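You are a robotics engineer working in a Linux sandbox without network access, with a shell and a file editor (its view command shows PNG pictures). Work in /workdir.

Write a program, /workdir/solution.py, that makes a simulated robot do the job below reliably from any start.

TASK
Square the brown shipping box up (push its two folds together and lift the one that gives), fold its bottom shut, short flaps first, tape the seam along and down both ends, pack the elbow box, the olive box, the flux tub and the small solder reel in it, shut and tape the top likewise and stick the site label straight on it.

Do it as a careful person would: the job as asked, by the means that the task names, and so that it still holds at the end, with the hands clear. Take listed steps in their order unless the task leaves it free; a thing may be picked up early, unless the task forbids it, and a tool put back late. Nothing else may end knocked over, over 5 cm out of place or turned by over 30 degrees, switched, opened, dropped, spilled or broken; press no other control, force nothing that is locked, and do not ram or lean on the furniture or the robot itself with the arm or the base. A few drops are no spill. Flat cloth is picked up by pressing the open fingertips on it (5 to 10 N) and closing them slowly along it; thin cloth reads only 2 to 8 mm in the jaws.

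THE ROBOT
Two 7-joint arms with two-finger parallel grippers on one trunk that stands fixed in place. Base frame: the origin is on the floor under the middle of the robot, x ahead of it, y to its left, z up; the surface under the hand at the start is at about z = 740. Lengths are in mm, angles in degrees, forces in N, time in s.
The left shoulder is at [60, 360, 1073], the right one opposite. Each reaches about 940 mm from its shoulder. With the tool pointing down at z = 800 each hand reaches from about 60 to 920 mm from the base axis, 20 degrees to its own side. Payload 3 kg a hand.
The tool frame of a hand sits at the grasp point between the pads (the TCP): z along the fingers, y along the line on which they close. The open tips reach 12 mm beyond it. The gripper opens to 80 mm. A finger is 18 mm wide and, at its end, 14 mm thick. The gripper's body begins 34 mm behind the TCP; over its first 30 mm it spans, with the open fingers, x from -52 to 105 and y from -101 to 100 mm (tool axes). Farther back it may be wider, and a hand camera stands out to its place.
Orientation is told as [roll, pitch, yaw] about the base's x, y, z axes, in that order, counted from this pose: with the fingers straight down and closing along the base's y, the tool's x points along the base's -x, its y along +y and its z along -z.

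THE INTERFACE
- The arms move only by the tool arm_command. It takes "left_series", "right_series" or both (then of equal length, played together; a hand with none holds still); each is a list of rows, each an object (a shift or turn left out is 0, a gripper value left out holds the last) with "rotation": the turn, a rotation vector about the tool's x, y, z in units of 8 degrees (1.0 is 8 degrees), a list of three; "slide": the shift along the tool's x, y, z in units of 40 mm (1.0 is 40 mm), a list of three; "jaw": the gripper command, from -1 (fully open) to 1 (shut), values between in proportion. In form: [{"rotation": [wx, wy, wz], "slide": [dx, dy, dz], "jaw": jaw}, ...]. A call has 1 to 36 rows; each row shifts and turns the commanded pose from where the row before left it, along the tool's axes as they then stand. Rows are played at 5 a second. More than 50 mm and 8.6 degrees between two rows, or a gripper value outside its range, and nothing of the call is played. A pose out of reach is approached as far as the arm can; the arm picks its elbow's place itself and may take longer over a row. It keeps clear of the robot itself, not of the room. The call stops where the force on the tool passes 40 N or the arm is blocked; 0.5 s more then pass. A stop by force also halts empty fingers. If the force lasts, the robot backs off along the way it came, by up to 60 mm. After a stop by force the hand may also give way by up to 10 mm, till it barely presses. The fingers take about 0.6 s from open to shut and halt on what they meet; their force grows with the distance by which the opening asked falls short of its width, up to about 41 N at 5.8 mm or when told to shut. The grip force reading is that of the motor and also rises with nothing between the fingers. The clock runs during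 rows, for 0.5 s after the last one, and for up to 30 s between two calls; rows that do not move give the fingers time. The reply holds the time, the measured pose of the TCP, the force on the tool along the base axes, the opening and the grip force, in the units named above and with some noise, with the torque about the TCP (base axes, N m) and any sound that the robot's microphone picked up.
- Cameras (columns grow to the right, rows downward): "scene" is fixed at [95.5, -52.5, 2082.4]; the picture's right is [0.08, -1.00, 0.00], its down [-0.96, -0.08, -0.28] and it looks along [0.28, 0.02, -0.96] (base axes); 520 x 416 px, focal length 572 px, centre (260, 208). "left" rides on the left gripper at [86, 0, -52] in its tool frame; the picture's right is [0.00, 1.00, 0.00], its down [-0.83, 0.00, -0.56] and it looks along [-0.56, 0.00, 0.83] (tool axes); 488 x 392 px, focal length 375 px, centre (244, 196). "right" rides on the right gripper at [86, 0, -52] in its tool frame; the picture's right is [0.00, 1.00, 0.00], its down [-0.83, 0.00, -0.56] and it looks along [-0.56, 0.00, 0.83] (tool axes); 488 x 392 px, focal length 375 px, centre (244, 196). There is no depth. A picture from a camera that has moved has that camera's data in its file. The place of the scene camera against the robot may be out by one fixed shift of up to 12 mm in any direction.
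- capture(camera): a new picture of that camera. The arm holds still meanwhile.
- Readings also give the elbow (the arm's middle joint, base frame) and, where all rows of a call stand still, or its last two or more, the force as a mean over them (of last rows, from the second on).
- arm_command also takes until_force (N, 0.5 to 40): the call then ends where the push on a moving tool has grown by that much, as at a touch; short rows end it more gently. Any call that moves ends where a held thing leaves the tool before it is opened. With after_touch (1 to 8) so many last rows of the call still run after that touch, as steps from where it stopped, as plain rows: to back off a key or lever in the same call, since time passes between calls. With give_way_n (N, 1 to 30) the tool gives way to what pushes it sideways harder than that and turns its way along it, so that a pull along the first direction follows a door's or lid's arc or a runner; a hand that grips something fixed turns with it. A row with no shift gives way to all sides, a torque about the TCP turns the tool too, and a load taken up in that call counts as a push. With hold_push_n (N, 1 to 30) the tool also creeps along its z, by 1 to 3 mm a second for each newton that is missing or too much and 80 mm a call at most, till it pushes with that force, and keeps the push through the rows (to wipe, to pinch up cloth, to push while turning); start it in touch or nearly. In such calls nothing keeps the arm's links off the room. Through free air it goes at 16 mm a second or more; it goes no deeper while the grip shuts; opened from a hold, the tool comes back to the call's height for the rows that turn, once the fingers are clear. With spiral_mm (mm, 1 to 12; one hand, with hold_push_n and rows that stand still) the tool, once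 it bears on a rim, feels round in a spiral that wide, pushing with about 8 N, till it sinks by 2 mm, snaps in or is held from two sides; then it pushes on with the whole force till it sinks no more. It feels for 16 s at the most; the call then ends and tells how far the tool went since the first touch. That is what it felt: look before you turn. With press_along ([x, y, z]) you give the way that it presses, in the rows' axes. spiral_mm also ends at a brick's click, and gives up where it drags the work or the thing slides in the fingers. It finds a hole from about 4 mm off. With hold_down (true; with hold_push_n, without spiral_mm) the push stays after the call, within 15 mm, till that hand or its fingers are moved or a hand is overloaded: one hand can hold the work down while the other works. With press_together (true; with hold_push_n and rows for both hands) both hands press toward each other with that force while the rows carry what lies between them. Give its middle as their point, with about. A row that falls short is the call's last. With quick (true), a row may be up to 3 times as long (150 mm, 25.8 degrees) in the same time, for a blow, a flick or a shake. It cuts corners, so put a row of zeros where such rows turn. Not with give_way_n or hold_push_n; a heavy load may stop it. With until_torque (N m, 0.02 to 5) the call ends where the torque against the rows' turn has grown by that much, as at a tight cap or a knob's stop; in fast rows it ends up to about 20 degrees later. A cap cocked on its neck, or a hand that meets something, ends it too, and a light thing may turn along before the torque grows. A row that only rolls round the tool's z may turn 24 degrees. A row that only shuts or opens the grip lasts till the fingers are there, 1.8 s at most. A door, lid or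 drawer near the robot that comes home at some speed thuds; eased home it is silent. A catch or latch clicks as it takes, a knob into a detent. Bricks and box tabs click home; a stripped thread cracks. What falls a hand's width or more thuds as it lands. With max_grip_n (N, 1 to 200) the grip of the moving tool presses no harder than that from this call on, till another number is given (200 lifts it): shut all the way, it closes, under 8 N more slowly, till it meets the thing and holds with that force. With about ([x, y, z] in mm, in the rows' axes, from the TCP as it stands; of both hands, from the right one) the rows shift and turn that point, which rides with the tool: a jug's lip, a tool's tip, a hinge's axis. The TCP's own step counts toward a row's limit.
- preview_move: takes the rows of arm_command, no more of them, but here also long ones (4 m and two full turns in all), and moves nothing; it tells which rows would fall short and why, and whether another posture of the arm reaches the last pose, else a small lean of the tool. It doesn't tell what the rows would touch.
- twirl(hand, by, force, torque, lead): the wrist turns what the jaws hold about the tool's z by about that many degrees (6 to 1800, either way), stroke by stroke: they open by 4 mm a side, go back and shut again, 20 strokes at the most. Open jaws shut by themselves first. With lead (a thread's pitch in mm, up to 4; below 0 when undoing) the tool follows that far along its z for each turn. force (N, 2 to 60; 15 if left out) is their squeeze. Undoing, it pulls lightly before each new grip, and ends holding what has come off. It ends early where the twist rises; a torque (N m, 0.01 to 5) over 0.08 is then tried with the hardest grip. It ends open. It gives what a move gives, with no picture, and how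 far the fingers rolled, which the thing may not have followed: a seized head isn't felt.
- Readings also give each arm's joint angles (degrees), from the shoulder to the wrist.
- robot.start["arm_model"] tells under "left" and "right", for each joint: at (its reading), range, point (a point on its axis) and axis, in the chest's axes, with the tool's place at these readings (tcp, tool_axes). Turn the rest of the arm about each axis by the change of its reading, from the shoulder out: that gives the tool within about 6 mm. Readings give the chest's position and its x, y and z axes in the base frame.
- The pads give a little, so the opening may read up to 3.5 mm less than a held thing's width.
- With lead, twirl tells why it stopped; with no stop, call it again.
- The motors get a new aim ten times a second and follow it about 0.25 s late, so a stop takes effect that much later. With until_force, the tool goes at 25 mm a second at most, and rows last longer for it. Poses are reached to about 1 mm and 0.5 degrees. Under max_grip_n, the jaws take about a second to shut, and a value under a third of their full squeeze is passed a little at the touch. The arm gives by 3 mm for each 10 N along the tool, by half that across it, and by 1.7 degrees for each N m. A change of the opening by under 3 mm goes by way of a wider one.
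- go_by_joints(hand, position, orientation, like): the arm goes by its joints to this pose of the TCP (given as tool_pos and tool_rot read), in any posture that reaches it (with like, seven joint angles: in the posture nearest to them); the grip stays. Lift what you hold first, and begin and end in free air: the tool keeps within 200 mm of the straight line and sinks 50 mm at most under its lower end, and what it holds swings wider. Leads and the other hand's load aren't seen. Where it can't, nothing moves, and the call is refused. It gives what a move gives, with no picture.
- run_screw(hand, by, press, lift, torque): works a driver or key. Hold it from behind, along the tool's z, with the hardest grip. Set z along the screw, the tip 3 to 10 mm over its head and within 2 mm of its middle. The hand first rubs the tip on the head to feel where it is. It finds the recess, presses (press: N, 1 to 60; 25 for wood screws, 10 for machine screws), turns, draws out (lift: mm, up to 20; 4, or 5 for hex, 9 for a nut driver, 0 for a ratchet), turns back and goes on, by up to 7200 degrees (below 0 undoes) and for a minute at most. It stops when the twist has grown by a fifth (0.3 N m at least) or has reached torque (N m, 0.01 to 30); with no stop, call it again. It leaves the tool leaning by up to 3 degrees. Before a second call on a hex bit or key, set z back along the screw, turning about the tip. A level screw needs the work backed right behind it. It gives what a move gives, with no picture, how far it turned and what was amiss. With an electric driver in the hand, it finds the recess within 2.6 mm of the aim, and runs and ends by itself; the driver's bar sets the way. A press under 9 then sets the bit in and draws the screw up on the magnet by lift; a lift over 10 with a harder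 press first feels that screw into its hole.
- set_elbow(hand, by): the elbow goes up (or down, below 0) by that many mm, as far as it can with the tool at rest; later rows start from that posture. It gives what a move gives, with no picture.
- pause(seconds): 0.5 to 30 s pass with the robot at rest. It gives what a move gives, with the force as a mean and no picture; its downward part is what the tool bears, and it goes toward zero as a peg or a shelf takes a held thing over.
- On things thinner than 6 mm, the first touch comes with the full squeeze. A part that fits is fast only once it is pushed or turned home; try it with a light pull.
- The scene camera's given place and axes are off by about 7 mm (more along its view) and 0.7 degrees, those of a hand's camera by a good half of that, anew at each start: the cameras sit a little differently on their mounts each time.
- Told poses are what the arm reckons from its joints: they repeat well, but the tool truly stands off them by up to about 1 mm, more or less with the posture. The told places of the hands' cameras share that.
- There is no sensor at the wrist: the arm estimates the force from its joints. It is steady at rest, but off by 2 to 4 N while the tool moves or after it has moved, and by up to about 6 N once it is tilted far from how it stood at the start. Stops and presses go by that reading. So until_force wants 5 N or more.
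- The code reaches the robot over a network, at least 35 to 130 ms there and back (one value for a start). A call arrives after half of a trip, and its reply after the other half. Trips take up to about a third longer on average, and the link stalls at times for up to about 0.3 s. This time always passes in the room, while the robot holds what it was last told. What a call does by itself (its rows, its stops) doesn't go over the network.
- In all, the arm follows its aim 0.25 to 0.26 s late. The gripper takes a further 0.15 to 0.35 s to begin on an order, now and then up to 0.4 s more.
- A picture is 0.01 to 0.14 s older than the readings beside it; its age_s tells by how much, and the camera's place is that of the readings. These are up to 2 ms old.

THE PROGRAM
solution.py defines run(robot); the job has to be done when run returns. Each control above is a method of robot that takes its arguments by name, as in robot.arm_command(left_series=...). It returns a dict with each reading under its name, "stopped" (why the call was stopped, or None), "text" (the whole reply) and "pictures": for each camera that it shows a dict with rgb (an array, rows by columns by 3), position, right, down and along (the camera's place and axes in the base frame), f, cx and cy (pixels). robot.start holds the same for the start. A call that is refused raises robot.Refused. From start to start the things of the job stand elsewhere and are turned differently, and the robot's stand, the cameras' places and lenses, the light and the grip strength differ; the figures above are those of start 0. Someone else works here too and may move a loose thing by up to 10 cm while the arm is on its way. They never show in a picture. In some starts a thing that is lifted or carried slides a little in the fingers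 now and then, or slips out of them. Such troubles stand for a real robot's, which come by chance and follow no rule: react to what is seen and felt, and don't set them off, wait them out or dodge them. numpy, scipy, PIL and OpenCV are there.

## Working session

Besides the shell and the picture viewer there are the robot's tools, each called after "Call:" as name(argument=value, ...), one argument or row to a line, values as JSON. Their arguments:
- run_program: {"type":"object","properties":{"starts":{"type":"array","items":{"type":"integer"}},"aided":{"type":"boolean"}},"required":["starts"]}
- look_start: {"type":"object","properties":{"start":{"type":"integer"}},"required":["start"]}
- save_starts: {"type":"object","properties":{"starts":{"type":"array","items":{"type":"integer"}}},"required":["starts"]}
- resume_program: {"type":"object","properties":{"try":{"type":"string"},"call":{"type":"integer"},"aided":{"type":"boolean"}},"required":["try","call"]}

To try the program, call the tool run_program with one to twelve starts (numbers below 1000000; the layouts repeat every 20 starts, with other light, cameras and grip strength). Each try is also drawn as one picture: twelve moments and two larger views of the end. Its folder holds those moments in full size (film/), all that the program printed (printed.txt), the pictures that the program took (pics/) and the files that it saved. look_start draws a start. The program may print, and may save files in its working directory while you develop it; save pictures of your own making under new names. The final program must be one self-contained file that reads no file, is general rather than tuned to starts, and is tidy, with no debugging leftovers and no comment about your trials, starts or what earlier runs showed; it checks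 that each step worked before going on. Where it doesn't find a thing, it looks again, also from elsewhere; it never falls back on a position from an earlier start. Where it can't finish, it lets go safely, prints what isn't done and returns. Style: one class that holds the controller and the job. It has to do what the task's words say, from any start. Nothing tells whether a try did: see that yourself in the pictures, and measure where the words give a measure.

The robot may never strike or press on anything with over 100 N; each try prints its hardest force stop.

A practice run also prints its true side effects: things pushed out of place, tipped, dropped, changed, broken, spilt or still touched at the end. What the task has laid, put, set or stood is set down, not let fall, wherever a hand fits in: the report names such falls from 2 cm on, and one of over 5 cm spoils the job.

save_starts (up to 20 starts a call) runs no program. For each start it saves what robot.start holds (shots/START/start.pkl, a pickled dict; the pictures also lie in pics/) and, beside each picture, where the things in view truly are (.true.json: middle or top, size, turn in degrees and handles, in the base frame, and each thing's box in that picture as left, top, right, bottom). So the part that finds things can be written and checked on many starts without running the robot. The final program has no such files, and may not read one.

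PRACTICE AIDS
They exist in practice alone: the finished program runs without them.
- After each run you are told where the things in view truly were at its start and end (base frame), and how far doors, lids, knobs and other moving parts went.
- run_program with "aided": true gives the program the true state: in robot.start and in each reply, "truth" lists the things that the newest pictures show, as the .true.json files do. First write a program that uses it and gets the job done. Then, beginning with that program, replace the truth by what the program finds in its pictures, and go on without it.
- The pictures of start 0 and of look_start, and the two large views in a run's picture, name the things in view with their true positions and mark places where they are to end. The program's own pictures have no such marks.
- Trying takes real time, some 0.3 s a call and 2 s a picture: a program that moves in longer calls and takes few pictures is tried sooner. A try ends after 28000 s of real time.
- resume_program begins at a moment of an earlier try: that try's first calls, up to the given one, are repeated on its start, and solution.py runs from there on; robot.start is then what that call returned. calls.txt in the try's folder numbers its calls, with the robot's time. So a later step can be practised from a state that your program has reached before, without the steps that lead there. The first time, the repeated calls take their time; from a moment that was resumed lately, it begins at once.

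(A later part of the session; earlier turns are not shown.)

Call:
run_program(
  starts=[112,103,115,119,101,116],
)

```text
start 112: the program ran to its end; ended at 483 s after 244 calls; force stops 0; side effects: none; picture: runs/092_start112/film.png
truly, at the start (base frame, mm): elbow box middle [516.0, 337.0, 764.0], turned -102.0 degrees; brown shipping box inside top [423.0, -89.0, 828.0], turned -102.0 degrees; olive box middle [408.0, 260.0, 760.0], turned -102.0 degrees; flux tub middle [496.0, 239.0, 764.0], turned -102.0 degrees; small solder reel middle [429.0, 360.0, 759.0], turned -102.0 degrees; site label middle [675.0, 148.0, 815.0], turned -63.0 degrees; brown shipping box left top flap middle [562.0, -82.0, 749.0], turned to 0.0 degrees (shut 90.0, open 0.0); brown shipping box left wall middle [474.0, -64.0, 749.0], turned to 2.0 degrees (shut 90.0, open 0.0); brown shipping box front top flap middle [558.0, -117.0, 742.0], turned to 0.0 degrees (shut 90.0, open 0.0); brown shipping box left bottom flap middle [386.0, -45.0, 749.0], turned to 0.0 degrees (shut 90.0, open 0.0); brown shipping box front bottom flap middle [375.0, -79.0, 742.0], turned to 0.0 degrees (shut 90.0, open 0.0); brown shipping box back top flap middle [523.0, -284.0, 752.0], turned to 0.0 degrees (shut 90.0, open 0.0); brown shipping box back wall middle [431.0, -264.0, 752.0], turned to 178.0 degrees (shut 90.0, open 0.0); order tray middle [463.0, 302.0, 746.0], turned -102.0 degrees; brown shipping box back bottom flap middle [340.0, -245.0, 752.0], turned to 0.0 degrees (shut 90.0, open 0.0); label feeder middle [698.0, 159.0, 777.0], turned -63.0 degrees
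truly, at the end (base frame, mm): brown shipping box middle [402.0, -149.0, 876.0], turned -94.0 degrees; brown shipping box inside top [489.0, -155.0, 921.0], turned -94.0 degrees; small solder reel middle [429.0, 360.0, 759.0], turned -102.0 degrees; site label middle [675.0, 148.0, 815.0], turned -63.0 degrees; brown shipping box right bottom flap middle [482.0, -232.0, 923.0], turned to 90.9 degrees (shut 90.0, open 0.0); brown shipping box right wall middle [481.0, -275.0, 876.0], turned to 91.4 degrees (shut 90.0, open 0.0); red tape gun middle [570.0, -327.0, 789.0], turned -131.0 degrees; order tray middle [463.0, 302.0, 746.0], turned -102.0 degrees; brown shipping box front bottom flap middle [445.0, -152.0, 927.0], turned to 90.3 degrees (shut 90.0, open 0.0); brown shipping box back bottom flap middle [533.0, -154.0, 927.0], turned to 90.3 degrees (shut 90.0, open 0.0); brown shipping box right top flap middle [480.0, -275.0, 787.0], turned to -0.0 degrees (shut 90.0, open 0.0); brown shipping box left wall middle [498.0, -32.0, 876.0], turned to 91.4 degrees (shut 90.0, open 0.0); brown shipping box left bottom flap middle [496.0, -75.0, 922.0], turned to 92.2 degrees (shut 90.0, open 0.0)
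truly, parts that move: brown shipping box left top flap turns from 90 (shut) to 0 (open) degrees: 0 at the start, 0 to 0 on the way, 0 at the end; brown shipping box left wall turns from 90 (shut) to 0 (open) degrees: 2 at the start, 2 to 130.6 on the way, 91.4 at the end; brown shipping box front top flap turns from 90 (shut) to 0 (open) degrees: 0 at the start, 0 to 4.3 on the way, 1.6 at the end; brown shipping box left bottom flap turns from 90 (shut) to 0 (open) degrees: 0 at the start, 0 to 149.3 on the way, 92.2 at the end; brown shipping box front bottom flap turns from 90 (shut) to 0 (open) degrees: 0 at the start, 0 to 90.3 on the way, 90.3 at the end; brown shipping box back top flap turns from 90 (shut) to 0 (open) degrees: 0 at the start, -1 to 1.5 on the way, 1 at the end; brown shipping box back wall turns from 90 (shut) to 0 (open) degrees: 178 at the start, 49.4 to 178 on the way, 88.6 at the end; brown shipping box back bottom flap turns from 90 (shut) to 0 (open) degrees: 0 at the start, 0 to 90.4 on the way, 90.3 at the end
TROUBLE [140] what was held slipped out of the fingers tape_bottom:1137 tape:1130 run_tape:1089
TROUBLE [173] the tape gun was not found tape_bottom:1137 tape:1129 take_gun:887 ready_gun:866 find_gun:541 find:1383 find:521
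TROUBLE [206] the tape gun was not found tape_bottom:1137 tape:1129 take_gun:887 ready_gun:866 find_gun:541 find:1383 find:521
TROUBLE [239] the tape gun was not found tape_bottom:1137 tape:1129 take_gun:887 ready_gun:866 find_gun:541 find:1383 find:521
GAVE UP tape its bottom

start 103: the program ran to its end; ended at 358 s after 153 calls; force stops 0; side effects: none; picture: runs/092_start103/film.png
truly, at the start (base frame, mm): elbow box middle [404.0, 86.0, 764.0], turned 96.0 degrees; brown shipping box inside top [401.0, -185.0, 828.0], turned -74.0 degrees; olive box middle [484.0, 192.0, 760.0], turned 96.0 degrees; flux tub middle [394.0, 186.0, 764.0], turned 96.0 degrees; small solder reel middle [494.0, 91.0, 759.0], turned 96.0 degrees; site label middle [663.0, 139.0, 815.0], turned -66.0 degrees; brown shipping box back top flap middle [580.0, -311.0, 752.0], turned to 0.0 degrees (shut 90.0, open 0.0); brown shipping box back wall middle [490.0, -337.0, 752.0], turned to 178.0 degrees (shut 90.0, open 0.0); brown shipping box right wall middle [499.0, -371.0, 745.0], turned to 2.0 degrees (shut 90.0, open 0.0); order tray middle [444.0, 136.0, 746.0], turned 96.0 degrees; brown shipping box front top flap middle [535.0, -148.0, 742.0], turned to 0.0 degrees (shut 90.0, open 0.0); shipping box leaflet middle [870.0, -298.0, 873.0], turned -103.0 degrees; brown shipping box left top flap middle [521.0, -115.0, 749.0], turned to 0.0 degrees (shut 90.0, open 0.0); brown shipping box back bottom flap middle [399.0, -362.0, 752.0], turned to 0.0 degrees (shut 90.0, open 0.0); label feeder middle [686.0, 149.0, 777.0], turned -66.0 degrees; brown shipping box right bottom flap middle [413.0, -395.0, 745.0], turned to -0.0 degrees (shut 90.0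, open 0.0)
truly, at the end (base frame, mm): brown shipping box middle [405.0, -151.0, 876.0], turned -94.0 degrees; elbow box middle [404.0, 86.0, 764.0], turned 96.0 degrees; brown shipping box inside top [492.0, -157.0, 921.0], turned -94.0 degrees; olive box middle [484.0, 192.0, 760.0], turned 96.0 degrees; flux tub middle [394.0, 186.0, 764.0], turned 96.0 degrees; site label middle [663.0, 139.0, 815.0], turned -66.0 degrees; brown shipping box right bottom flap middle [485.0, -234.0, 923.0], turned to 90.4 degrees (shut 90.0, open 0.0); brown shipping box right wall middle [483.0, -277.0, 876.0], turned to 91.2 degrees (shut 90.0, open 0.0); red tape gun middle [539.0, -570.0, 769.0], turned -18.0 degrees; brown shipping box front bottom flap middle [448.0, -154.0, 927.0], turned to 90.3 degrees (shut 90.0, open 0.0); brown shipping box back bottom flap middle [535.0, -156.0, 927.0], turned to 90.2 degrees (shut 90.0, open 0.0); brown shipping box right top flap middle [483.0, -277.0, 787.0], turned to -0.0 degrees (shut 90.0, open 0.0); brown shipping box left wall middle [501.0, -34.0, 876.0], turned to 91.2 degrees (shut 90.0, open 0.0); order tray middle [444.0, 136.0, 746.0], turned 96.0 degrees; brown shipping box left bottom flap middle [498.0, -77.0, 923.0], turned to 90.1 degrees (shut 90.0, open 0.0)
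truly, parts that move: brown shipping box back top flap turns from 90 (shut) to 0 (open) degrees: 0 at the start, -1.1 to 0.5 on the way, 0.5 at the end; brown shipping box back wall turns from 90 (shut) to 0 (open) degrees: 178 at the start, 47.9 to 178 on the way, 88.8 at the end; brown shipping box right wall turns from 90 (shut) to 0 (open) degrees: 2 at the start, 2 to 132.1 on the way, 91.2 at the end; brown shipping box front top flap turns from 90 (shut) to 0 (open) degrees: 0 at the start, 0 to 3.3 on the way, 1.5 at the end; brown shipping box left top flap turns from 90 (shut) to 0 (open) degrees: 0 at the start, 0 to 0 on the way, 0 at the end; brown shipping box back bottom flap turns from 90 (shut) to 0 (open) degrees: 0 at the start, 0 to 90.3 on the way, 90.2 at the end; brown shipping box right bottom flap turns from 90 (shut) to 0 (open) degrees: -0 at the start, -0 to 149.1 on the way, 90.4 at the end; brown shipping box right top flap turns from 90 (shut) to 0 (open) degrees: -0 at the start, -0 to -0 on the way, -0 at the end
DONE

start 115: the program ran to its end; ended at 371 s after 152 calls; force stops 0; side effects: none; picture: runs/092_start115/film.png
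truly, at the start (base frame, mm): brown shipping box middle [462.0, -204.0, 742.0], turned -104.0 degrees; elbow box middle [422.0, 159.0, 764.0], turned -83.0 degrees; brown shipping box inside top [418.0, -193.0, 828.0], turned -104.0 degrees; olive box middle [345.0, 52.0, 760.0], turned -83.0 degrees; flux tub middle [435.0, 60.0, 764.0], turned -83.0 degrees; small solder reel middle [332.0, 153.0, 759.0], turned -83.0 degrees; site label middle [615.0, 90.0, 815.0], turned -119.0 degrees; label feeder middle [638.0, 77.0, 777.0], turned -119.0 degrees; brown shipping box front top flap middle [553.0, -226.0, 742.0], turned to 0.0 degrees (shut 90.0, open 0.0); brown shipping box back top flap middle [511.0, -391.0, 752.0], turned to 0.0 degrees (shut 90.0, open 0.0); brown shipping box left top flap middle [557.0, -191.0, 749.0], turned to 0.0 degrees (shut 90.0, open 0.0); brown shipping box back wall middle [420.0, -368.0, 752.0], turned to 178.0 degrees (shut 90.0, open 0.0); brown shipping box left wall middle [470.0, -170.0, 749.0], turned to 2.0 degrees (shut 90.0, open 0.0); shipping box leaflet middle [813.0, -293.0, 873.0], turned -84.0 degrees; order tray middle [383.0, 109.0, 746.0], turned -83.0 degrees; brown shipping box left bottom flap middle [383.0, -148.0, 749.0], turned to 0.0 degrees (shut 90.0, open 0.0)
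truly, at the end (base frame, mm): brown shipping box middle [403.0, -163.0, 876.0], turned -93.0 degrees; elbow box middle [422.0, 159.0, 764.0], turned -83.0 degrees; brown shipping box inside top [489.0, -168.0, 921.0], turned -93.0 degrees; olive box middle [345.0, 52.0, 760.0], turned -83.0 degrees; flux tub middle [435.0, 60.0, 764.0], turned -83.0 degrees; small solder reel middle [332.0, 153.0, 759.0], turned -83.0 degrees; site label middle [615.0, 90.0, 815.0], turned -119.0 degrees; brown shipping box right bottom flap middle [486.0, -246.0, 922.0], turned to 91.4 degrees (shut 90.0, open 0.0); brown shipping box right wall middle [484.0, -289.0, 876.0], turned to 90.3 degrees (shut 90.0, open 0.0); brown shipping box front bottom flap middle [446.0, -165.0, 927.0], turned to 90.3 degrees (shut 90.0, open 0.0); red tape gun middle [463.0, -637.0, 769.0], turned 0.0 degrees; brown shipping box back bottom flap middle [533.0, -169.0, 927.0], turned to 90.2 degrees (shut 90.0, open 0.0); brown shipping box right top flap middle [484.0, -289.0, 787.0], turned to -0.0 degrees (shut 90.0, open 0.0); brown shipping box left wall middle [496.0, -45.0, 876.0], turned to 90.3 degrees (shut 90.0, open 0.0); brown shipping box back wall middle [576.0, -171.0, 876.0], turned to 89.7 degrees (shut 90.0, open 0.0)
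truly, parts that move: brown shipping box front top flap turns from 90 (shut) to 0 (open) degrees: 0 at the start, 0 to 3.3 on the way, 1.3 at the end; brown shipping box back top flap turns from 90 (shut) to 0 (open) degrees: 0 at the start, -1.3 to 0.9 on the way, 0.5 at the end; brown shipping box left top flap turns from 90 (shut) to 0 (open) degrees: 0 at the start, 0 to 0 on the way, 0 at the end; brown shipping box back wall turns from 90 (shut) to 0 (open) degrees: 178 at the start, 49.3 to 178 on the way, 89.7 at the end; brown shipping box left wall turns from 90 (shut) to 0 (open) degrees: 2 at the start, 2 to 130.7 on the way, 90.3 at the end; brown shipping box left bottom flap turns from 90 (shut) to 0 (open) degrees: 0 at the start, 0 to 148.4 on the way, 91.1 at the end; brown shipping box back bottom flap turns from 90 (shut) to 0 (open) degrees: 0 at the start, 0 to 90.3 on the way, 90.2 at the end; brown shipping box right wall turns from 90 (shut) to 0 (open) degrees: 2 at the start, 2 to 130.7 on the way, 90.3 at the end
DONE

start 119: the program ran to its end; ended at 371 s after 155 calls; force stops 0; side effects: none; picture: runs/092_start119/film.png
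truly, at the start (base frame, mm): elbow box middle [485.0, 100.0, 764.0], turned -179.0 degrees; brown shipping box inside top [481.0, -181.0, 828.0], turned -114.0 degrees; olive box middle [386.0, 188.0, 760.0], turned -179.0 degrees; flux tub middle [385.0, 98.0, 764.0], turned -179.0 degrees; small solder reel middle [488.0, 190.0, 759.0], turned -179.0 degrees; site label middle [635.0, 61.0, 815.0], turned -110.0 degrees; label feeder middle [659.0, 52.0, 777.0], turned -110.0 degrees; order tray middle [439.0, 144.0, 746.0], turned -179.0 degrees; brown shipping box front top flap middle [608.0, -238.0, 742.0], turned to 0.0 degrees (shut 90.0, open 0.0); brown shipping box left top flap middle [618.0, -204.0, 749.0], turned to 0.0 degrees (shut 90.0, open 0.0); brown shipping box back top flap middle [539.0, -393.0, 752.0], turned to 0.0 degrees (shut 90.0, open 0.0); brown shipping box left wall middle [536.0, -167.0, 749.0], turned to 2.0 degrees (shut 90.0, open 0.0); brown shipping box back wall middle [453.0, -355.0, 752.0], turned to 178.0 degrees (shut 90.0, open 0.0); brown shipping box left bottom flap middle [454.0, -131.0, 749.0], turned to 0.0 degrees (shut 90.0, open 0.0); brown shipping box front bottom flap middle [436.0, -161.0, 742.0], turned to 0.0 degrees (shut 90.0, open 0.0); brown shipping box back bottom flap middle [367.0, -317.0, 752.0], turned to 0.0 degrees (shut 90.0, open 0.0)
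truly, at the end (base frame, mm): brown shipping box middle [402.0, -166.0, 876.0], turned -94.0 degrees; elbow box middle [485.0, 100.0, 764.0], turned -179.0 degrees; brown shipping box inside top [489.0, -171.0, 921.0], turned -94.0 degrees; olive box middle [386.0, 188.0, 760.0], turned -179.0 degrees; flux tub middle [385.0, 98.0, 764.0], turned -179.0 degrees; small solder reel middle [488.0, 190.0, 759.0], turned -179.0 degrees; site label middle [635.0, 61.0, 815.0], turned -110.0 degrees; brown shipping box right bottom flap middle [483.0, -247.0, 922.0], turned to 91.1 degrees (shut 90.0, open 0.0); brown shipping box right wall middle [482.0, -290.0, 876.0], turned to 91.6 degrees (shut 90.0, open 0.0); brown shipping box front bottom flap middle [446.0, -169.0, 927.0], turned to 90.3 degrees (shut 90.0, open 0.0); brown shipping box back bottom flap middle [533.0, -169.0, 927.0], turned to 90.2 degrees (shut 90.0, open 0.0); red tape gun middle [558.0, -598.0, 769.0], turned -8.0 degrees; brown shipping box right top flap middle [481.0, -290.0, 787.0], turned to -0.0 degrees (shut 90.0, open 0.0); order tray middle [439.0, 144.0, 746.0], turned -179.0 degrees; brown shipping box left wall middle [497.0, -47.0, 876.0], turned to 91.6 degrees (shut 90.0, open 0.0); brown shipping box back wall middle [576.0, -172.0, 876.0], turned to 88.4 degrees (shut 90.0, open 0.0)
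truly, parts that move: brown shipping box front top flap turns from 90 (shut) to 0 (open) degrees: 0 at the start, 0 to 3 on the way, 1.5 at the end; brown shipping box left top flap turns from 90 (shut) to 0 (open) degrees: 0 at the start, 0 to 0 on the way, 0 at the end; brown shipping box back top flap turns from 90 (shut) to 0 (open) degrees: 0 at the start, -1.2 to 0.6 on the way, 0.2 at the end; brown shipping box left wall turns from 90 (shut) to 0 (open) degrees: 2 at the start, 2 to 131.5 on the way, 91.6 at the end; brown shipping box back wall turns from 90 (shut) to 0 (open) degrees: 178 at the start, 48.5 to 178 on the way, 88.4 at the end; brown shipping box left bottom flap turns from 90 (shut) to 0 (open) degrees: 0 at the start, 0 to 150.3 on the way, 91.1 at the end; brown shipping box front bottom flap turns from 90 (shut) to 0 (open) degrees: 0 at the start, 0 to 90.4 on the way, 90.3 at the end; brown shipping box back bottom flap turns from 90 (shut) to 0 (open) degrees: 0 at the start, 0 to 90.3 on the way, 90.2 at the end
DONE

start 101: the program ran to its end; ended at 145 s after 112 calls; force stops 0; side effects: none; picture: runs/092_start101/film.png
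truly, at the start (base frame, mm): brown shipping box middle [571.0, -206.0, 742.0], turned -87.0 degrees; elbow box middle [623.0, 253.0, 764.0], turned -83.0 degrees; brown shipping box inside top [527.0, -209.0, 828.0], turned -87.0 degrees; olive box middle [545.0, 146.0, 760.0], turned -83.0 degrees; flux tub middle [635.0, 154.0, 764.0], turned -83.0 degrees; small solder reel middle [533.0, 247.0, 759.0], turned -83.0 degrees; site label middle [762.0, 26.0, 815.0], turned -84.0 degrees; brown shipping box back wall middle [581.0, -376.0, 752.0], turned to 178.0 degrees (shut 90.0, open 0.0); brown shipping box back bottom flap middle [487.0, -381.0, 752.0], turned to 0.0 degrees (shut 90.0, open 0.0); brown shipping box back top flap middle [675.0, -370.0, 752.0], turned to 0.0 degrees (shut 90.0, open 0.0); brown shipping box left wall middle [569.0, -171.0, 749.0], turned to 2.0 degrees (shut 90.0, open 0.0); brown shipping box front bottom flap middle [477.0, -212.0, 742.0], turned to 0.0 degrees (shut 90.0, open 0.0); order tray middle [584.0, 203.0, 746.0], turned -83.0 degrees; brown shipping box left bottom flap middle [479.0, -176.0, 749.0], turned to 0.0 degrees (shut 90.0, open 0.0); brown shipping box front top flap middle [665.0, -201.0, 742.0], turned to 0.0 degrees (shut 90.0, open 0.0); brown shipping box left top flap middle [659.0, -166.0, 749.0], turned to 0.0 degrees (shut 90.0, open 0.0)
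truly, at the end (base frame, mm): brown shipping box middle [571.0, -206.0, 742.0], turned -87.0 degrees; elbow box middle [623.0, 253.0, 764.0], turned -83.0 degrees; brown shipping box inside top [527.0, -209.0, 828.0], turned -87.0 degrees; olive box middle [545.0, 146.0, 760.0], turned -83.0 degrees; flux tub middle [635.0, 154.0, 764.0], turned -83.0 degrees; small solder reel middle [533.0, 247.0, 759.0], turned -83.0 degrees; site label middle [762.0, 26.0, 815.0], turned -84.0 degrees; brown shipping box back bottom flap middle [487.0, -381.0, 752.0], turned to 0.0 degrees (shut 90.0, open 0.0); red tape gun middle [598.0, -622.0, 769.0], turned 23.0 degrees; brown shipping box back wall middle [581.0, -376.0, 752.0], turned to 178.0 degrees (shut 90.0, open 0.0); order tray middle [584.0, 203.0, 746.0], turned -83.0 degrees
truly, parts that move: brown shipping box back wall turns from 90 (shut) to 0 (open) degrees: 178 at the start, 178 to 178 on the way, 178 at the end; brown shipping box back bottom flap turns from 90 (shut) to 0 (open) degrees: 0 at the start, 0 to 0 on the way, 0 at the end; brown shipping box back top flap turns from 90 (shut) to 0 (open) degrees: 0 at the start, 0 to 0 on the way, 0 at the end; brown shipping box left wall turns from 90 (shut) to 0 (open) degrees: 2 at the start, 2 to 2 on the way, 2 at the end; brown shipping box front bottom flap turns from 90 (shut) to 0 (open) degrees: 0 at the start, 0 to 0 on the way, 0 at the end; brown shipping box left bottom flap turns from 90 (shut) to 0 (open) degrees: 0 at the start, 0 to 0 on the way, 0 at the end; brown shipping box front top flap turns from 90 (shut) to 0 (open) degrees: 0 at the start, 0 to 0 on the way, 0 at the end; brown shipping box left top flap turns from 90 (shut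) to 0 (open) degrees: 0 at the start, 0 to 0 on the way, 0 at the end
TROUBLE [23] the left hand found no way: it found no way there; nothing moved survey:608 align_cameras:572 align_camera:1392 align_camera:555 travel:309 swing:1378 swing:318
TROUBLE [51] the left hand found no way: it found no way there; nothing moved survey:608 align_cameras:572 align_camera:1392 align_camera:555 travel:309 swing:1378 swing:318
TROUBLE [79] the left hand found no way: it found no way there; nothing moved survey:608 align_cameras:572 align_camera:1392 align_camera:555 travel:309 swing:1378 swing:318
TROUBLE [107] the left hand found no way: it found no way there; nothing moved survey:608 align_cameras:572 align_camera:1392 align_camera:555 travel:309 swing:1378 swing:318
GAVE UP find the things

start 116: the program ran to its end; ended at 905 s after 407 calls; force stops 1, the hardest at 40 N; side effects: none; picture: runs/092_start116/film.png
truly, at the start (base frame, mm): elbow box middle [466.0, 239.0, 764.0], turned -93.0 degrees; brown shipping box inside top [468.0, -204.0, 828.0], turned -63.0 degrees; olive box middle [371.0, 147.0, 760.0], turned -93.0 degrees; flux tub middle [460.0, 139.0, 764.0], turned -93.0 degrees; small solder reel middle [376.0, 248.0, 759.0], turned -93.0 degrees; site label middle [664.0, 73.0, 815.0], turned -75.0 degrees; order tray middle [418.0, 196.0, 746.0], turned -93.0 degrees; brown shipping box back wall middle [586.0, -335.0, 752.0], turned to 178.0 degrees (shut 90.0, open 0.0); brown shipping box back bottom flap middle [502.0, -378.0, 752.0], turned to 0.0 degrees (shut 90.0, open 0.0); brown shipping box back top flap middle [669.0, -292.0, 752.0], turned to 0.0 degrees (shut 90.0, open 0.0); brown shipping box left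 wall middle [492.0, -153.0, 749.0], turned to 2.0 degrees (shut 90.0, open 0.0); label feeder middle [689.0, 80.0, 777.0], turned -75.0 degrees; brown shipping box front bottom flap middle [424.0, -227.0, 742.0], turned to 0.0 degrees (shut 90.0, open 0.0); brown shipping box front top flap middle [591.0, -141.0, 742.0], turned to 0.0 degrees (shut 90.0, open 0.0); brown shipping box left bottom flap middle [412.0, -194.0, 749.0], turned to 0.0 degrees (shut 90.0, open 0.0); brown shipping box left top flap middle [572.0, -111.0, 749.0], turned to 0.0 degrees (shut 90.0, open 0.0)
truly, at the end (base frame, mm): brown shipping box middle [397.0, -150.0, 876.0], turned -95.0 degrees; elbow box middle [466.0, 239.0, 764.0], turned -93.0 degrees; brown shipping box inside top [483.0, -158.0, 921.0], turned -95.0 degrees; olive box middle [371.0, 147.0, 760.0], turned -93.0 degrees; flux tub middle [460.0, 139.0, 764.0], turned -93.0 degrees; small solder reel middle [376.0, 248.0, 759.0], turned -93.0 degrees; site label middle [664.0, 73.0, 815.0], turned -75.0 degrees; brown shipping box right bottom flap middle [476.0, -236.0, 922.0], turned to 91.6 degrees (shut 90.0, open 0.0); brown shipping box right wall middle [473.0, -279.0, 876.0], turned to 90.2 degrees (shut 90.0, open 0.0); brown shipping box front bottom flap middle [440.0, -154.0, 927.0], turned to 90.4 degrees (shut 90.0, open 0.0); brown shipping box back bottom flap middle [527.0, -161.0, 927.0], turned to 90.3 degrees (shut 90.0, open 0.0); order tray middle [418.0, 196.0, 746.0], turned -93.0 degrees; brown shipping box right top flap middle [473.0, -279.0, 787.0], turned to -0.0 degrees (shut 90.0, open 0.0); red tape gun middle [618.0, -578.0, 769.0], turned -13.0 degrees; brown shipping box left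 wall middle [494.0, -36.0, 876.0], turned to 90.2 degrees (shut 90.0, open 0.0); brown shipping box left bottom flap middle [490.0, -79.0, 922.0], turned to 91.5 degrees (shut 90.0, open 0.0)
truly, parts that move: brown shipping box back wall turns from 90 (shut) to 0 (open) degrees: 178 at the start, 50.4 to 178 on the way, 89.8 at the end; brown shipping box back bottom flap turns from 90 (shut) to 0 (open) degrees: 0 at the start, 0 to 90.4 on the way, 90.3 at the end; brown shipping box back top flap turns from 90 (shut) to 0 (open) degrees: 0 at the start, -1 to 2.3 on the way, 1.2 at the end; brown shipping box left wall turns from 90 (shut) to 0 (open) degrees: 2 at the start, 2 to 129.6 on the way, 90.2 at the end; brown shipping box front bottom flap turns from 90 (shut) to 0 (open) degrees: 0 at the start, 0 to 90.4 on the way, 90.4 at the end; brown shipping box front top flap turns from 90 (shut) to 0 (open) degrees: 0 at the start, -0.7 to 4 on the way, 0.2 at the end; brown shipping box left bottom flap turns from 90 (shut) to 0 (open) degrees: 0 at the start, 0 to 149.5 on the way, 91.5 at the end; brown shipping box left top flap turns from 90 (shut) to 0 (open) degrees: 0 at the start, 0 to 0 on the way, 0 at the end
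TROUBLE [50] stopped in row 5 (left hand): the force on the tool passed its limit at 40 N (the readings are from after the  quarter_turn:757
TROUBLE [162] the tape does not run the whole way tape_bottom:1137 tape:1134
TROUBLE [220] the tape does not stick tape_bottom:1137 tape:1130 run_tape:1080 start_tape:1033
TROUBLE [317] the tape does not run the whole way tape_bottom:1137 tape:1134
TROUBLE [402] the tape does not run the whole way tape_bottom:1137 tape:1134
GAVE UP tape its bottom
```

```bash
cd /workdir; grep -h 'aligned\|seam \[' runs/092_*/log.txt | cut -c1-150; sed -n '/== 4/,$p' runs/092_start112/log.txt | cut -c1-200 | head -50
```

```text
[15 align_camera:1392] aligned right [-0.3 -0.2]
[43 align_camera:1392] aligned right [-0.3 -0.1]
[71 align_camera:1392] aligned right [-0.3 -0.3]
[99 align_camera:1392] aligned right [-0.4 -0.2]
[12 align_camera:1392] aligned right [ 0.1 -0.3]
[19 align_camera:1392] aligned left [-0.1 -0.3]
[105 sight_seam:1390] seam [-8.4  0.6  0.5] true None [ 487.1 -154.    -3.9]
[12 align_camera:1392] aligned right [ 0.1 -0.7]
[19 align_camera:1392] aligned left [0.3 0.1]
[105 sight_seam:1390] seam [-8.1  0.6 -0.5] true None [ 483.4 -151.4   -4.7]
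[12 align_camera:1392] aligned right [ 0.4 -0.3]
[19 align_camera:1392] aligned left [-0.3  0.2]
[105 sight_seam:1390] seam [-5.5  0.2  0. ] true None [ 487.5 -164.8   -2.5]
[12 align_camera:1392] aligned right [-0.   0.2]
[19 align_camera:1392] aligned left [-0.1 -0.2]
[112 sight_seam:1390] seam [-7.5  0.6  0. ] true None [ 479.2 -153.2   -4.6]
[196 sight_seam:1390] seam [0. 0. 0.] true None [ 484.1 -152.8   -4.7]
[265 sight_seam:1390] seam [0. 0. 0.] true None [ 483.1 -155.8   -5. ]
[351 sight_seam:1390] seam [0. 0. 0.] true None [ 484.7 -155.7   -4.7]
[12 align_camera:1392] aligned right [ 0.4 -0.1]
[19 align_camera:1392] aligned left [-0.   0.5]
[109 sight_seam:1390] seam [-6.6  0.4 -0.5] true None [ 485.8 -166.4   -3.8]
== 4 tape its bottom (call 82)
[84] found box [ 491.5 -152.    -4.2] 0
[86] found tape gun [ 492.8 -525.1    5.8] 0
[87 swing:1378] swing right [-57. -22.  32. 128.  10.  86. -10.] [  46.  -49.  -66.  142.  -47.   72. -176.]
[89 still_there:1395] still match 0.67 gain 0.14 [ 4.4 -2.5 -1.2]
[95 take_gun:899] STOP stopped in row 10 (right hand): touch [ 450.4  300.4 1150.5] [ 566.9 -534.6 1020.5]
[97 sight_gun:1388] gun reach 267.9 [-22.5  32.5 265.2] grip 41.7
[100 swing:1378] swing left [-48. -46. 106. 111.  -4.  58. -84.] [ 94.  20. -26. 108. -41.  69. -61.]
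[102 run_tape:1076] roller [-161.1   40. ] [-161.8   39.6    1.2] 21.9 [-0.6  0.2 -5.6] [-2.4  0.7 -0.4] 
[105 sight_gun:1388] gun reach None [-23.7  32.5 266.6] grip 42.0
[105 sight_seam:1390] seam [-8.1  0.6 -0.5] true None [ 483.4 -151.4   -4.7]
[106 start_tape:1030] roller [-146.1  -45.     3. ] [-145.9  -44.8   -1.5] 21.9 [-0.1  0.3 -5.5] [-1.5 -0.8 11.8] 
[107 start_tape:1031] roller [-128.1  -45.     3. ] [-133.2  -45.5   -0.8] 21.9 [-0.7  2.5 -5.6] [-1.1 -0.8 11.7] 
[108 bear_on_wall:1409]    wall (-45.0, 6) [-139.5  -45.7] pry 0.0 [ 0.4  4.5 -5.3] 
[109 bear_on_wall:1409]    wall (-45.0, 6) [-139.  -45.] pry 0.6 [-0.2  5.4 -6. ] rip
[110 bear_on_wall:1409]    wall (-28, 5) [-136.9  -27.9] pry 1.1 [ 0.   5.2 -5. ] rip
[111 bear_on_wall:1409]    wall (-6, 4) [-135.6   -6.5] pry 1.7 [ 0.8  4.6 -4.4] rip
[112 start_tape:1037] roller [-131.6   30. ] [-130.1   30.2   -0.5] 21.9 [-0.3  0.6 -4.1] [-1.8 -1.4 12.3] 
[113 start_tape:1039] roller [-105.6   24. ] [-105.    23.8   -0. ] 21.9 [ 1.  -1.1 -5.4] [-1.1 -0.8 12. ] 
[114 start_tape:1041] roller [-105.6   21. ] [-104.6   21.     0.2] 21.9 [ 1.  -0.5 -5. ] [-1.3 -0.9 12. ] 
[115 start_tape:1041] roller [-105.6   18. ] [-104.9   17.9   -0.2] 21.9 [ 0.6  1.2 -5.3] [-1.4 -1.  12. ] 
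[116 start_tape:1041] roller [-105.6   15. ] [-105.4   15.2   -0.2] 21.9 [ 0.   0.4 -4.8] [-1.4 -1.  12.1] 
[117 start_tape:1041] roller [-105.6   12. ] [-105.9   13.6   -0.4] 21.9 [ 0.2  1.1 -0.7] [-1.2 -0.9 11.9] rip
[118 start_tape:1041] roller [-105.6    9. ] [-105.7   13.4   -0.3] 21.9 [-0.4  1.4  4.3] [-1.  -1.1 11.7] 
[120 tape_seam:1050] roller [ 60.   7. -15.] [54.9 13.   0.9] 21.9 [1.3 2.3 7.3] [-2.4 -1.4 -1.2] rip, rip, rip, rip
[121 tape_seam:1054] roller [115.5   6.  -18. ] [110.6  12.7   1.4] 21.9 [0.7 0.5 5.7] [-2.2 -1.2 -0.6] rip, rip
[124 end_tape:1059] roller [142.1  11.  -18. ] [144.7  11.2  -0.3] 21.9 [ 1.3  0.7 -3.9] [-0.9 -0.1 12.4] 
[125 end_tape:1060] roller [146.1   2.  -82. ] [144.8   0.4   0.7] 22.3 [ 4.3  1.5 -6.2] [ 0.2  0.4 13.1] rip
[126 bear_on_wall:1409]    wall (-9, 3) [145.4  -7.4] pry 1.1 [ 4.9  0.4 -6.3] 
[127 bear_on_wall:1409]    wall (-9, 3) [143.1  -9.8] pry 1.1 [ 4.5 -0.3 -5.8] 
[128 bear_on_wall:1409]    wall (-9, 3) [142.5  -9.6] pry 1.1 [ 4.2 -3.1 -5.5] 
[129 bear_on_wall:1409]    wall (-9, 3) [141.2 -11.5] pry 1.1 [ 2.9 -6.5 -5.7] 
[130 bear_on_wall:1409]    wall (-9, 3) [140.3 -10.4] pry 1.1 [ 3.8 -7.7 -6.1] 
[131 bear_on_wall:1409]    wall (-9, 3) [138.6  -8.4] pry 1.1 [  4.  -10.9  -5.5] 
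[132 bear_on_wall:1409]    wall (-9, 3) [139.  -19.2] pry 3.1 [  4.3 -11.2  -4.8] 
[133 bear_on_wall:1409]    wall (-9, 3) [123.5   9.3] pry 1.1 [ 4.4  1.4 -6.1] rip
[134 bear_on_wall:1409]    wall (-28, 1) [120.9 -19.9] pry 1.7 [4.7 1.4 1. ] 
[135 bear_on_wall:1409]    wall (-45.0, 2) [125.1 -66.5] pry 6.9 [6.  0.2 1.4] 
[136 bear_on_wall:1409]    wall (-45.0, 2) [123.8 -46.9] pry 5.0 [ 4.4  1.4 -2.5] rip
[137 end_tape:1065] roller [115.8 -45.  -41. ] [103.  -33.2   0.5] 26.7 [1.2 1.  5.4] [ 0.7  0.8 13.1] rip, rip
[138 end_tape:1066] roller [188.8 -45.  -37. ] [174.1 -34.4  -0.5] 27.1 [1.9 2.  4.9] [-0.1  1.7 13.7] rip
[139 run_tape:1087] heard: snap, thud
[139 run_tape:1087] roller [256.1  20.  -20. ] [265.8  14.1  -0.7] 0.0 [ 0.2 -0.1 -0.7] [-0.2  1.5 13.7] snap, thud
[140 run_tape:1089] STOP stopped in row 1 (right hand): the held thing left the tool; the commanded pose is now the measured one [491.8 -66.2 943.3] [ 457.5 -461.9 1208.9]
TROUBLE [140] what was held slipped out of the fingers tape_bottom:1137 tape:1130 run_tape:1089
[143 swing:1378] swing left [ 47. -36. -32. 136. -18.  76.  25.] [  4. -30.   4. 136.   2.  73.   7.]
[145 swing:1378] swing right [  6. -28. -22. 133. -10.  74. -10.] [ -8. -27. -10. 133.  -5.  73. -16.]
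[147] found box [ 490.4 -151.6   -4.6] 1
TROUBLE [173] the tape gun was not found tape_bottom:1137 tape:1129 take_gun:887 ready_gun:866 find_gun:541 find:1383 find:521
[176 swing:1378] swing left [  4. -30.   4. 136.   2.  73.   7.] [  4. -30.   4. 136.   2.  73.   7.]
```

```bash
cd /workdir && sed -n '/== 2/,$p' runs/092_start116/log.txt | cut -c1-190 | head -70
```

```text
== 2 turn its bottom up (call 42)
[44] found box [ 488.5 -272.6    0.2] 0
[45 swing:1378] swing left [  4. -30.   4. 136.   2.  73.   6.] [-45.  26.  94. 125. 152.  16. -65.]
[46 swing:1378] swing right [-21. -24.  26. 120.   8.  96. -10.] [-37.  -9.  -4. 140.  69.  92. -16.]
[50 quarter_turn:757] STOP stopped in row 5 (left hand): the force on the tool passed its limit at 40 N (the readings are from after the  [ 480.1 -126.5  880.1] [ 481.8 -416.9  883. ]
TROUBLE [50] stopped in row 5 (left hand): the force on the tool passed its limit at 40 N (the readings are from after the  quarter_turn:757
[51 part_hands:675] STOP stopped in row 3 (right hand): touch [ 480.2 -126.8  878.3] [ 482.3 -418.4  882.7]
[55 swing:1378] swing left [-17. -33.  22. 136.  12.  75.  -2.] [  3. -30.   4. 137.   2.  73.   7.]
[57 swing:1378] swing right [-37. -27.  15. 133.   7.  73. -26.] [ -8. -26. -10. 133.  -5.  73. -16.]
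[59] found box [ 489.2 -280.4    1. ] 0
[60 swing:1378] swing left [  3. -30.   5. 137.   2.  73.   7.] [-48.  11.  96. 127. 145.  23. -45.]
[61 swing:1378] swing right [  3. -22.   7. 121.   2.  96.  -2.] [-35.  -8.  -5. 138.  68.  93. -16.]
[73] found box [ 484.6 -156.6   -1.1] 0
== 3 fold its bottom shut (call 73)
[75] found box [ 484.9 -156.2   -1. ] 0
[89] found box [ 487.6 -153.4   -4.4] 0
== 4 tape its bottom (call 89)
[91] found box [ 486.7 -153.8   -4.6] 0
[93] found tape gun [ 587.5 -576.3  -14.4] 0
[94 swing:1378] swing right [-29.   0.   7. 108.  -0.  86.  -0.] [  68.  -45.  -82.  124.  -48.   72. -157.]
[96 still_there:1395] still match 0.72 gain 0.08 [ 3.7 -2.4 -0.7]
[102 take_gun:899] STOP stopped in row 10 (right hand): touch [ 451.3  299.7 1151. ] [ 654.1 -611.5 1019.1]
[104 sight_gun:1388] gun reach 266.5 [-28.   32.5 263.1] grip 44.3
[107 swing:1378] swing left [-49. -41. 109. 111. -10.  58. -80.] [ 95.  20. -27. 108. -40.  69. -60.]
[109 run_tape:1076] roller [-161.1   40. ] [-160.7   40.8    0.9] 21.9 [ 0.1 -0.7 -4. ] [ 1.4 -1.6  1.6] 
[112 sight_gun:1388] gun reach None [-30.1  32.5 266. ] grip 44.9
[112 sight_seam:1390] seam [-7.5  0.6  0. ] true None [ 479.2 -153.2   -4.6]
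[113 start_tape:1030] roller [-146.1  -45.     3. ] [-146.1  -44.9    0.7] 21.9 [-0.2 -0.4 -3.7] [ 0.5 -1.9 19.4] 
[114 start_tape:1031] roller [-128.1  -45.     3. ] [-132.9  -46.     0.5] 21.9 [ 0.4  2.9 -3.5] [ 0.8 -1.2 19. ] 
[115 bear_on_wall:1409]    wall (-45.0, 6) [-139.3  -45.9] pry 0.0 [ 0.6  4.  -4.6] rip
[116 bear_on_wall:1409]    wall (-28, 5) [-136.8  -27.4] pry 0.0 [-0.4  5.7 -4. ] 
[117 bear_on_wall:1409]    wall (-6, 4) [-135.6   -6.2] pry 0.6 [-1.   4.8 -3.6] rip
[118 start_tape:1037] roller [-131.6   30. ] [-129.6   30.2    0.6] 21.9 [-0.6 -0.1 -3.9] [ 3.8 -2.1 19.6] 
[119 start_tape:1039] roller [-105.6   24. ] [-104.3   24.     0.6] 21.9 [-1.2  0.8 -3.6] [ 2.8 -0.5 18.7] 
[120 start_tape:1041] roller [-105.6   21. ] [-104.3   21.     0.5] 21.9 [-0.9  0.3 -3. ] [ 2.4 -0.7 18.8] 
[121 start_tape:1041] roller [-105.6   18. ] [-103.6   18.     1.3] 21.9 [-0.6  0.9 -4.2] [ 1.5 -0.9 18. ] 
[122 start_tape:1041] roller [-105.6   15. ] [-103.8   15.3    0.6] 21.9 [-0.2  0.3 -3.6] [ 1.8 -0.3 18. ] 
[123 start_tape:1041] roller [-105.6   12. ] [-103.8   12.3    0.4] 21.9 [-0.1  0.5 -3.1] [ 1.7 -0.7 18.7] 
[124 start_tape:1041] roller [-105.6    9. ] [-104.5   11.9    0.6] 21.9 [0.  0.9 4.2] [ 2.2 -0.4 17.7] rip
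[125 start_tape:1041] roller [-105.6    6. ] [-104.6   11.7    0.6] 21.9 [-0.9  0.7 10. ] [ 2.3 -1.1 18.1] 
[127 tape_seam:1050] roller [ 60.   7. -15.] [55.  13.1  2.3] 21.9 [1.4 2.4 7.6] [ 2.4 -2.4  1.7] rip, rip, rip, rip
[128 tape_seam:1054] roller [115.3   6.  -18. ] [107.9  13.2   2.1] 21.9 [0.9 2.6 8.5] [-0.4 -4.1  2. ] rip, rip
[131 end_tape:1059] roller [142.1  11.  -18. ] [143.   10.7   0.5] 21.9 [ 0.3 -0.3 -2.9] [ 1.2 -0.8 14.5] 
[132 end_tape:1060] roller [146.1   2.  -82. ] [145.5   0.2   0.5] 22.1 [ 3.3  4.1 -5.3] [ 0.8  3.6 14. ] rip
[133 bear_on_wall:1409]    wall (-9, 3) [145.8  -8. ] pry 0.6 [ 2.9  2.5 -4.7] 
[134 bear_on_wall:1409]    wall (-9, 3) [142.5  -9.4] pry 0.6 [ 2.2  3.  -4.5] 
[135 bear_on_wall:1409]    wall (-9, 3) [142.2 -10.4] pry 0.6 [ 2.  -0.7 -4.7] 
[136 bear_on_wall:1409]    wall (-9, 3) [141.2 -11.1] pry 0.6 [ 1.8 -4.3 -5.1] 
[137 bear_on_wall:1409]    wall (-9, 3) [140.2  -9.7] pry 0.6 [ 0.4 -6.5 -4.2] 
[138 bear_on_wall:1409]    wall (-9, 3) [139.5 -13.8] pry 1.4 [ 1.  -8.9 -3. ] 
[139 bear_on_wall:1409]    wall (-9, 3) [139.2 -13.6] pry 2.2 [ 0.4 -9.2 -4.2] 
[140 bear_on_wall:1409]    wall (-9, 3) [123.5   8.5] pry 0.6 [ 2.9  2.8 -4.3] rip
[141 bear_on_wall:1409]    wall (-28, 1) [119.8 -16.4] pry 1.4 [2.9 1.9 2.5] 
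[142 bear_on_wall:1409]    wall (-45.0, 2) [125.9 -70.9] pry 7.5 [2.8 2.9 4. ] 
[143 bear_on_wall:1409]    wall (-45.0, 2) [122.8 -43. ] pry 4.4 [2.5 3.8 0.6] rip
[144 end_tape:1065] roller [114.8 -45.  -41. ] [103.5 -33.2   1.6] 26.7 [ 1.4 -0.6  6.4] [ 4.3  1.  14.7] rip, rip, rip
[145 end_tape:1066] roller [187.8 -45.  -37. ] [174.1 -34.   -1.1] 27.3 [0.3 3.  8. ] [ 3.1  2.4 13.8] rip
[146 run_tape:1087] heard: snap
[146 run_tape:1087] roller [256.1  20.  -20. ] [265.7  13.4   0.7] 22.4 [ 0.8  0.9 -3.5] [ 3.2  1.  15.1] snap
[150 put_gun_back:937] STOP stopped in row 7 (right hand): touch [ 450.8  300.  1151.4] [ 648.2 -610.8 1014.8]
[156] found box [ 483.5 -153.9   -4.9] 0
TROUBLE [162] the tape does not run the whole way tape_bottom:1137 tape:1134
[165 swing:1378] swing left [ 49. -36. -33. 136. -19.  77.  26.] [  4. -30.   4. 136.   2.  73.   6.]
[167 swing:1378] swing right [ 21. -32. -34. 133. -18.  76.  -4.] [ -8. -27. -10. 133.  -5.  73. -15.]
[169] found box [ 484.1 -152.8   -4.7] 1
[177] found tape gun [ 598.  -577.   -14.3] 0
[178 swing:1378] swing right [-10.  -0. -12. 109.  -0.  86.   0.] [  71.  -45.  -83.  123.  -48.   72. -157.]
[180 still_there:1395] still match 0.76 gain 0.05 [ 3.1 -1.2  0. ]
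[186 take_gun:899] STOP stopped in row 11 (right hand): touch [ 450.1  299.7 1149.8] [ 664.3 -611.5 1018.3]
[188 sight_gun:1388] gun reach 265.7 [-23.9  32.5 262.8] grip 44.8
```

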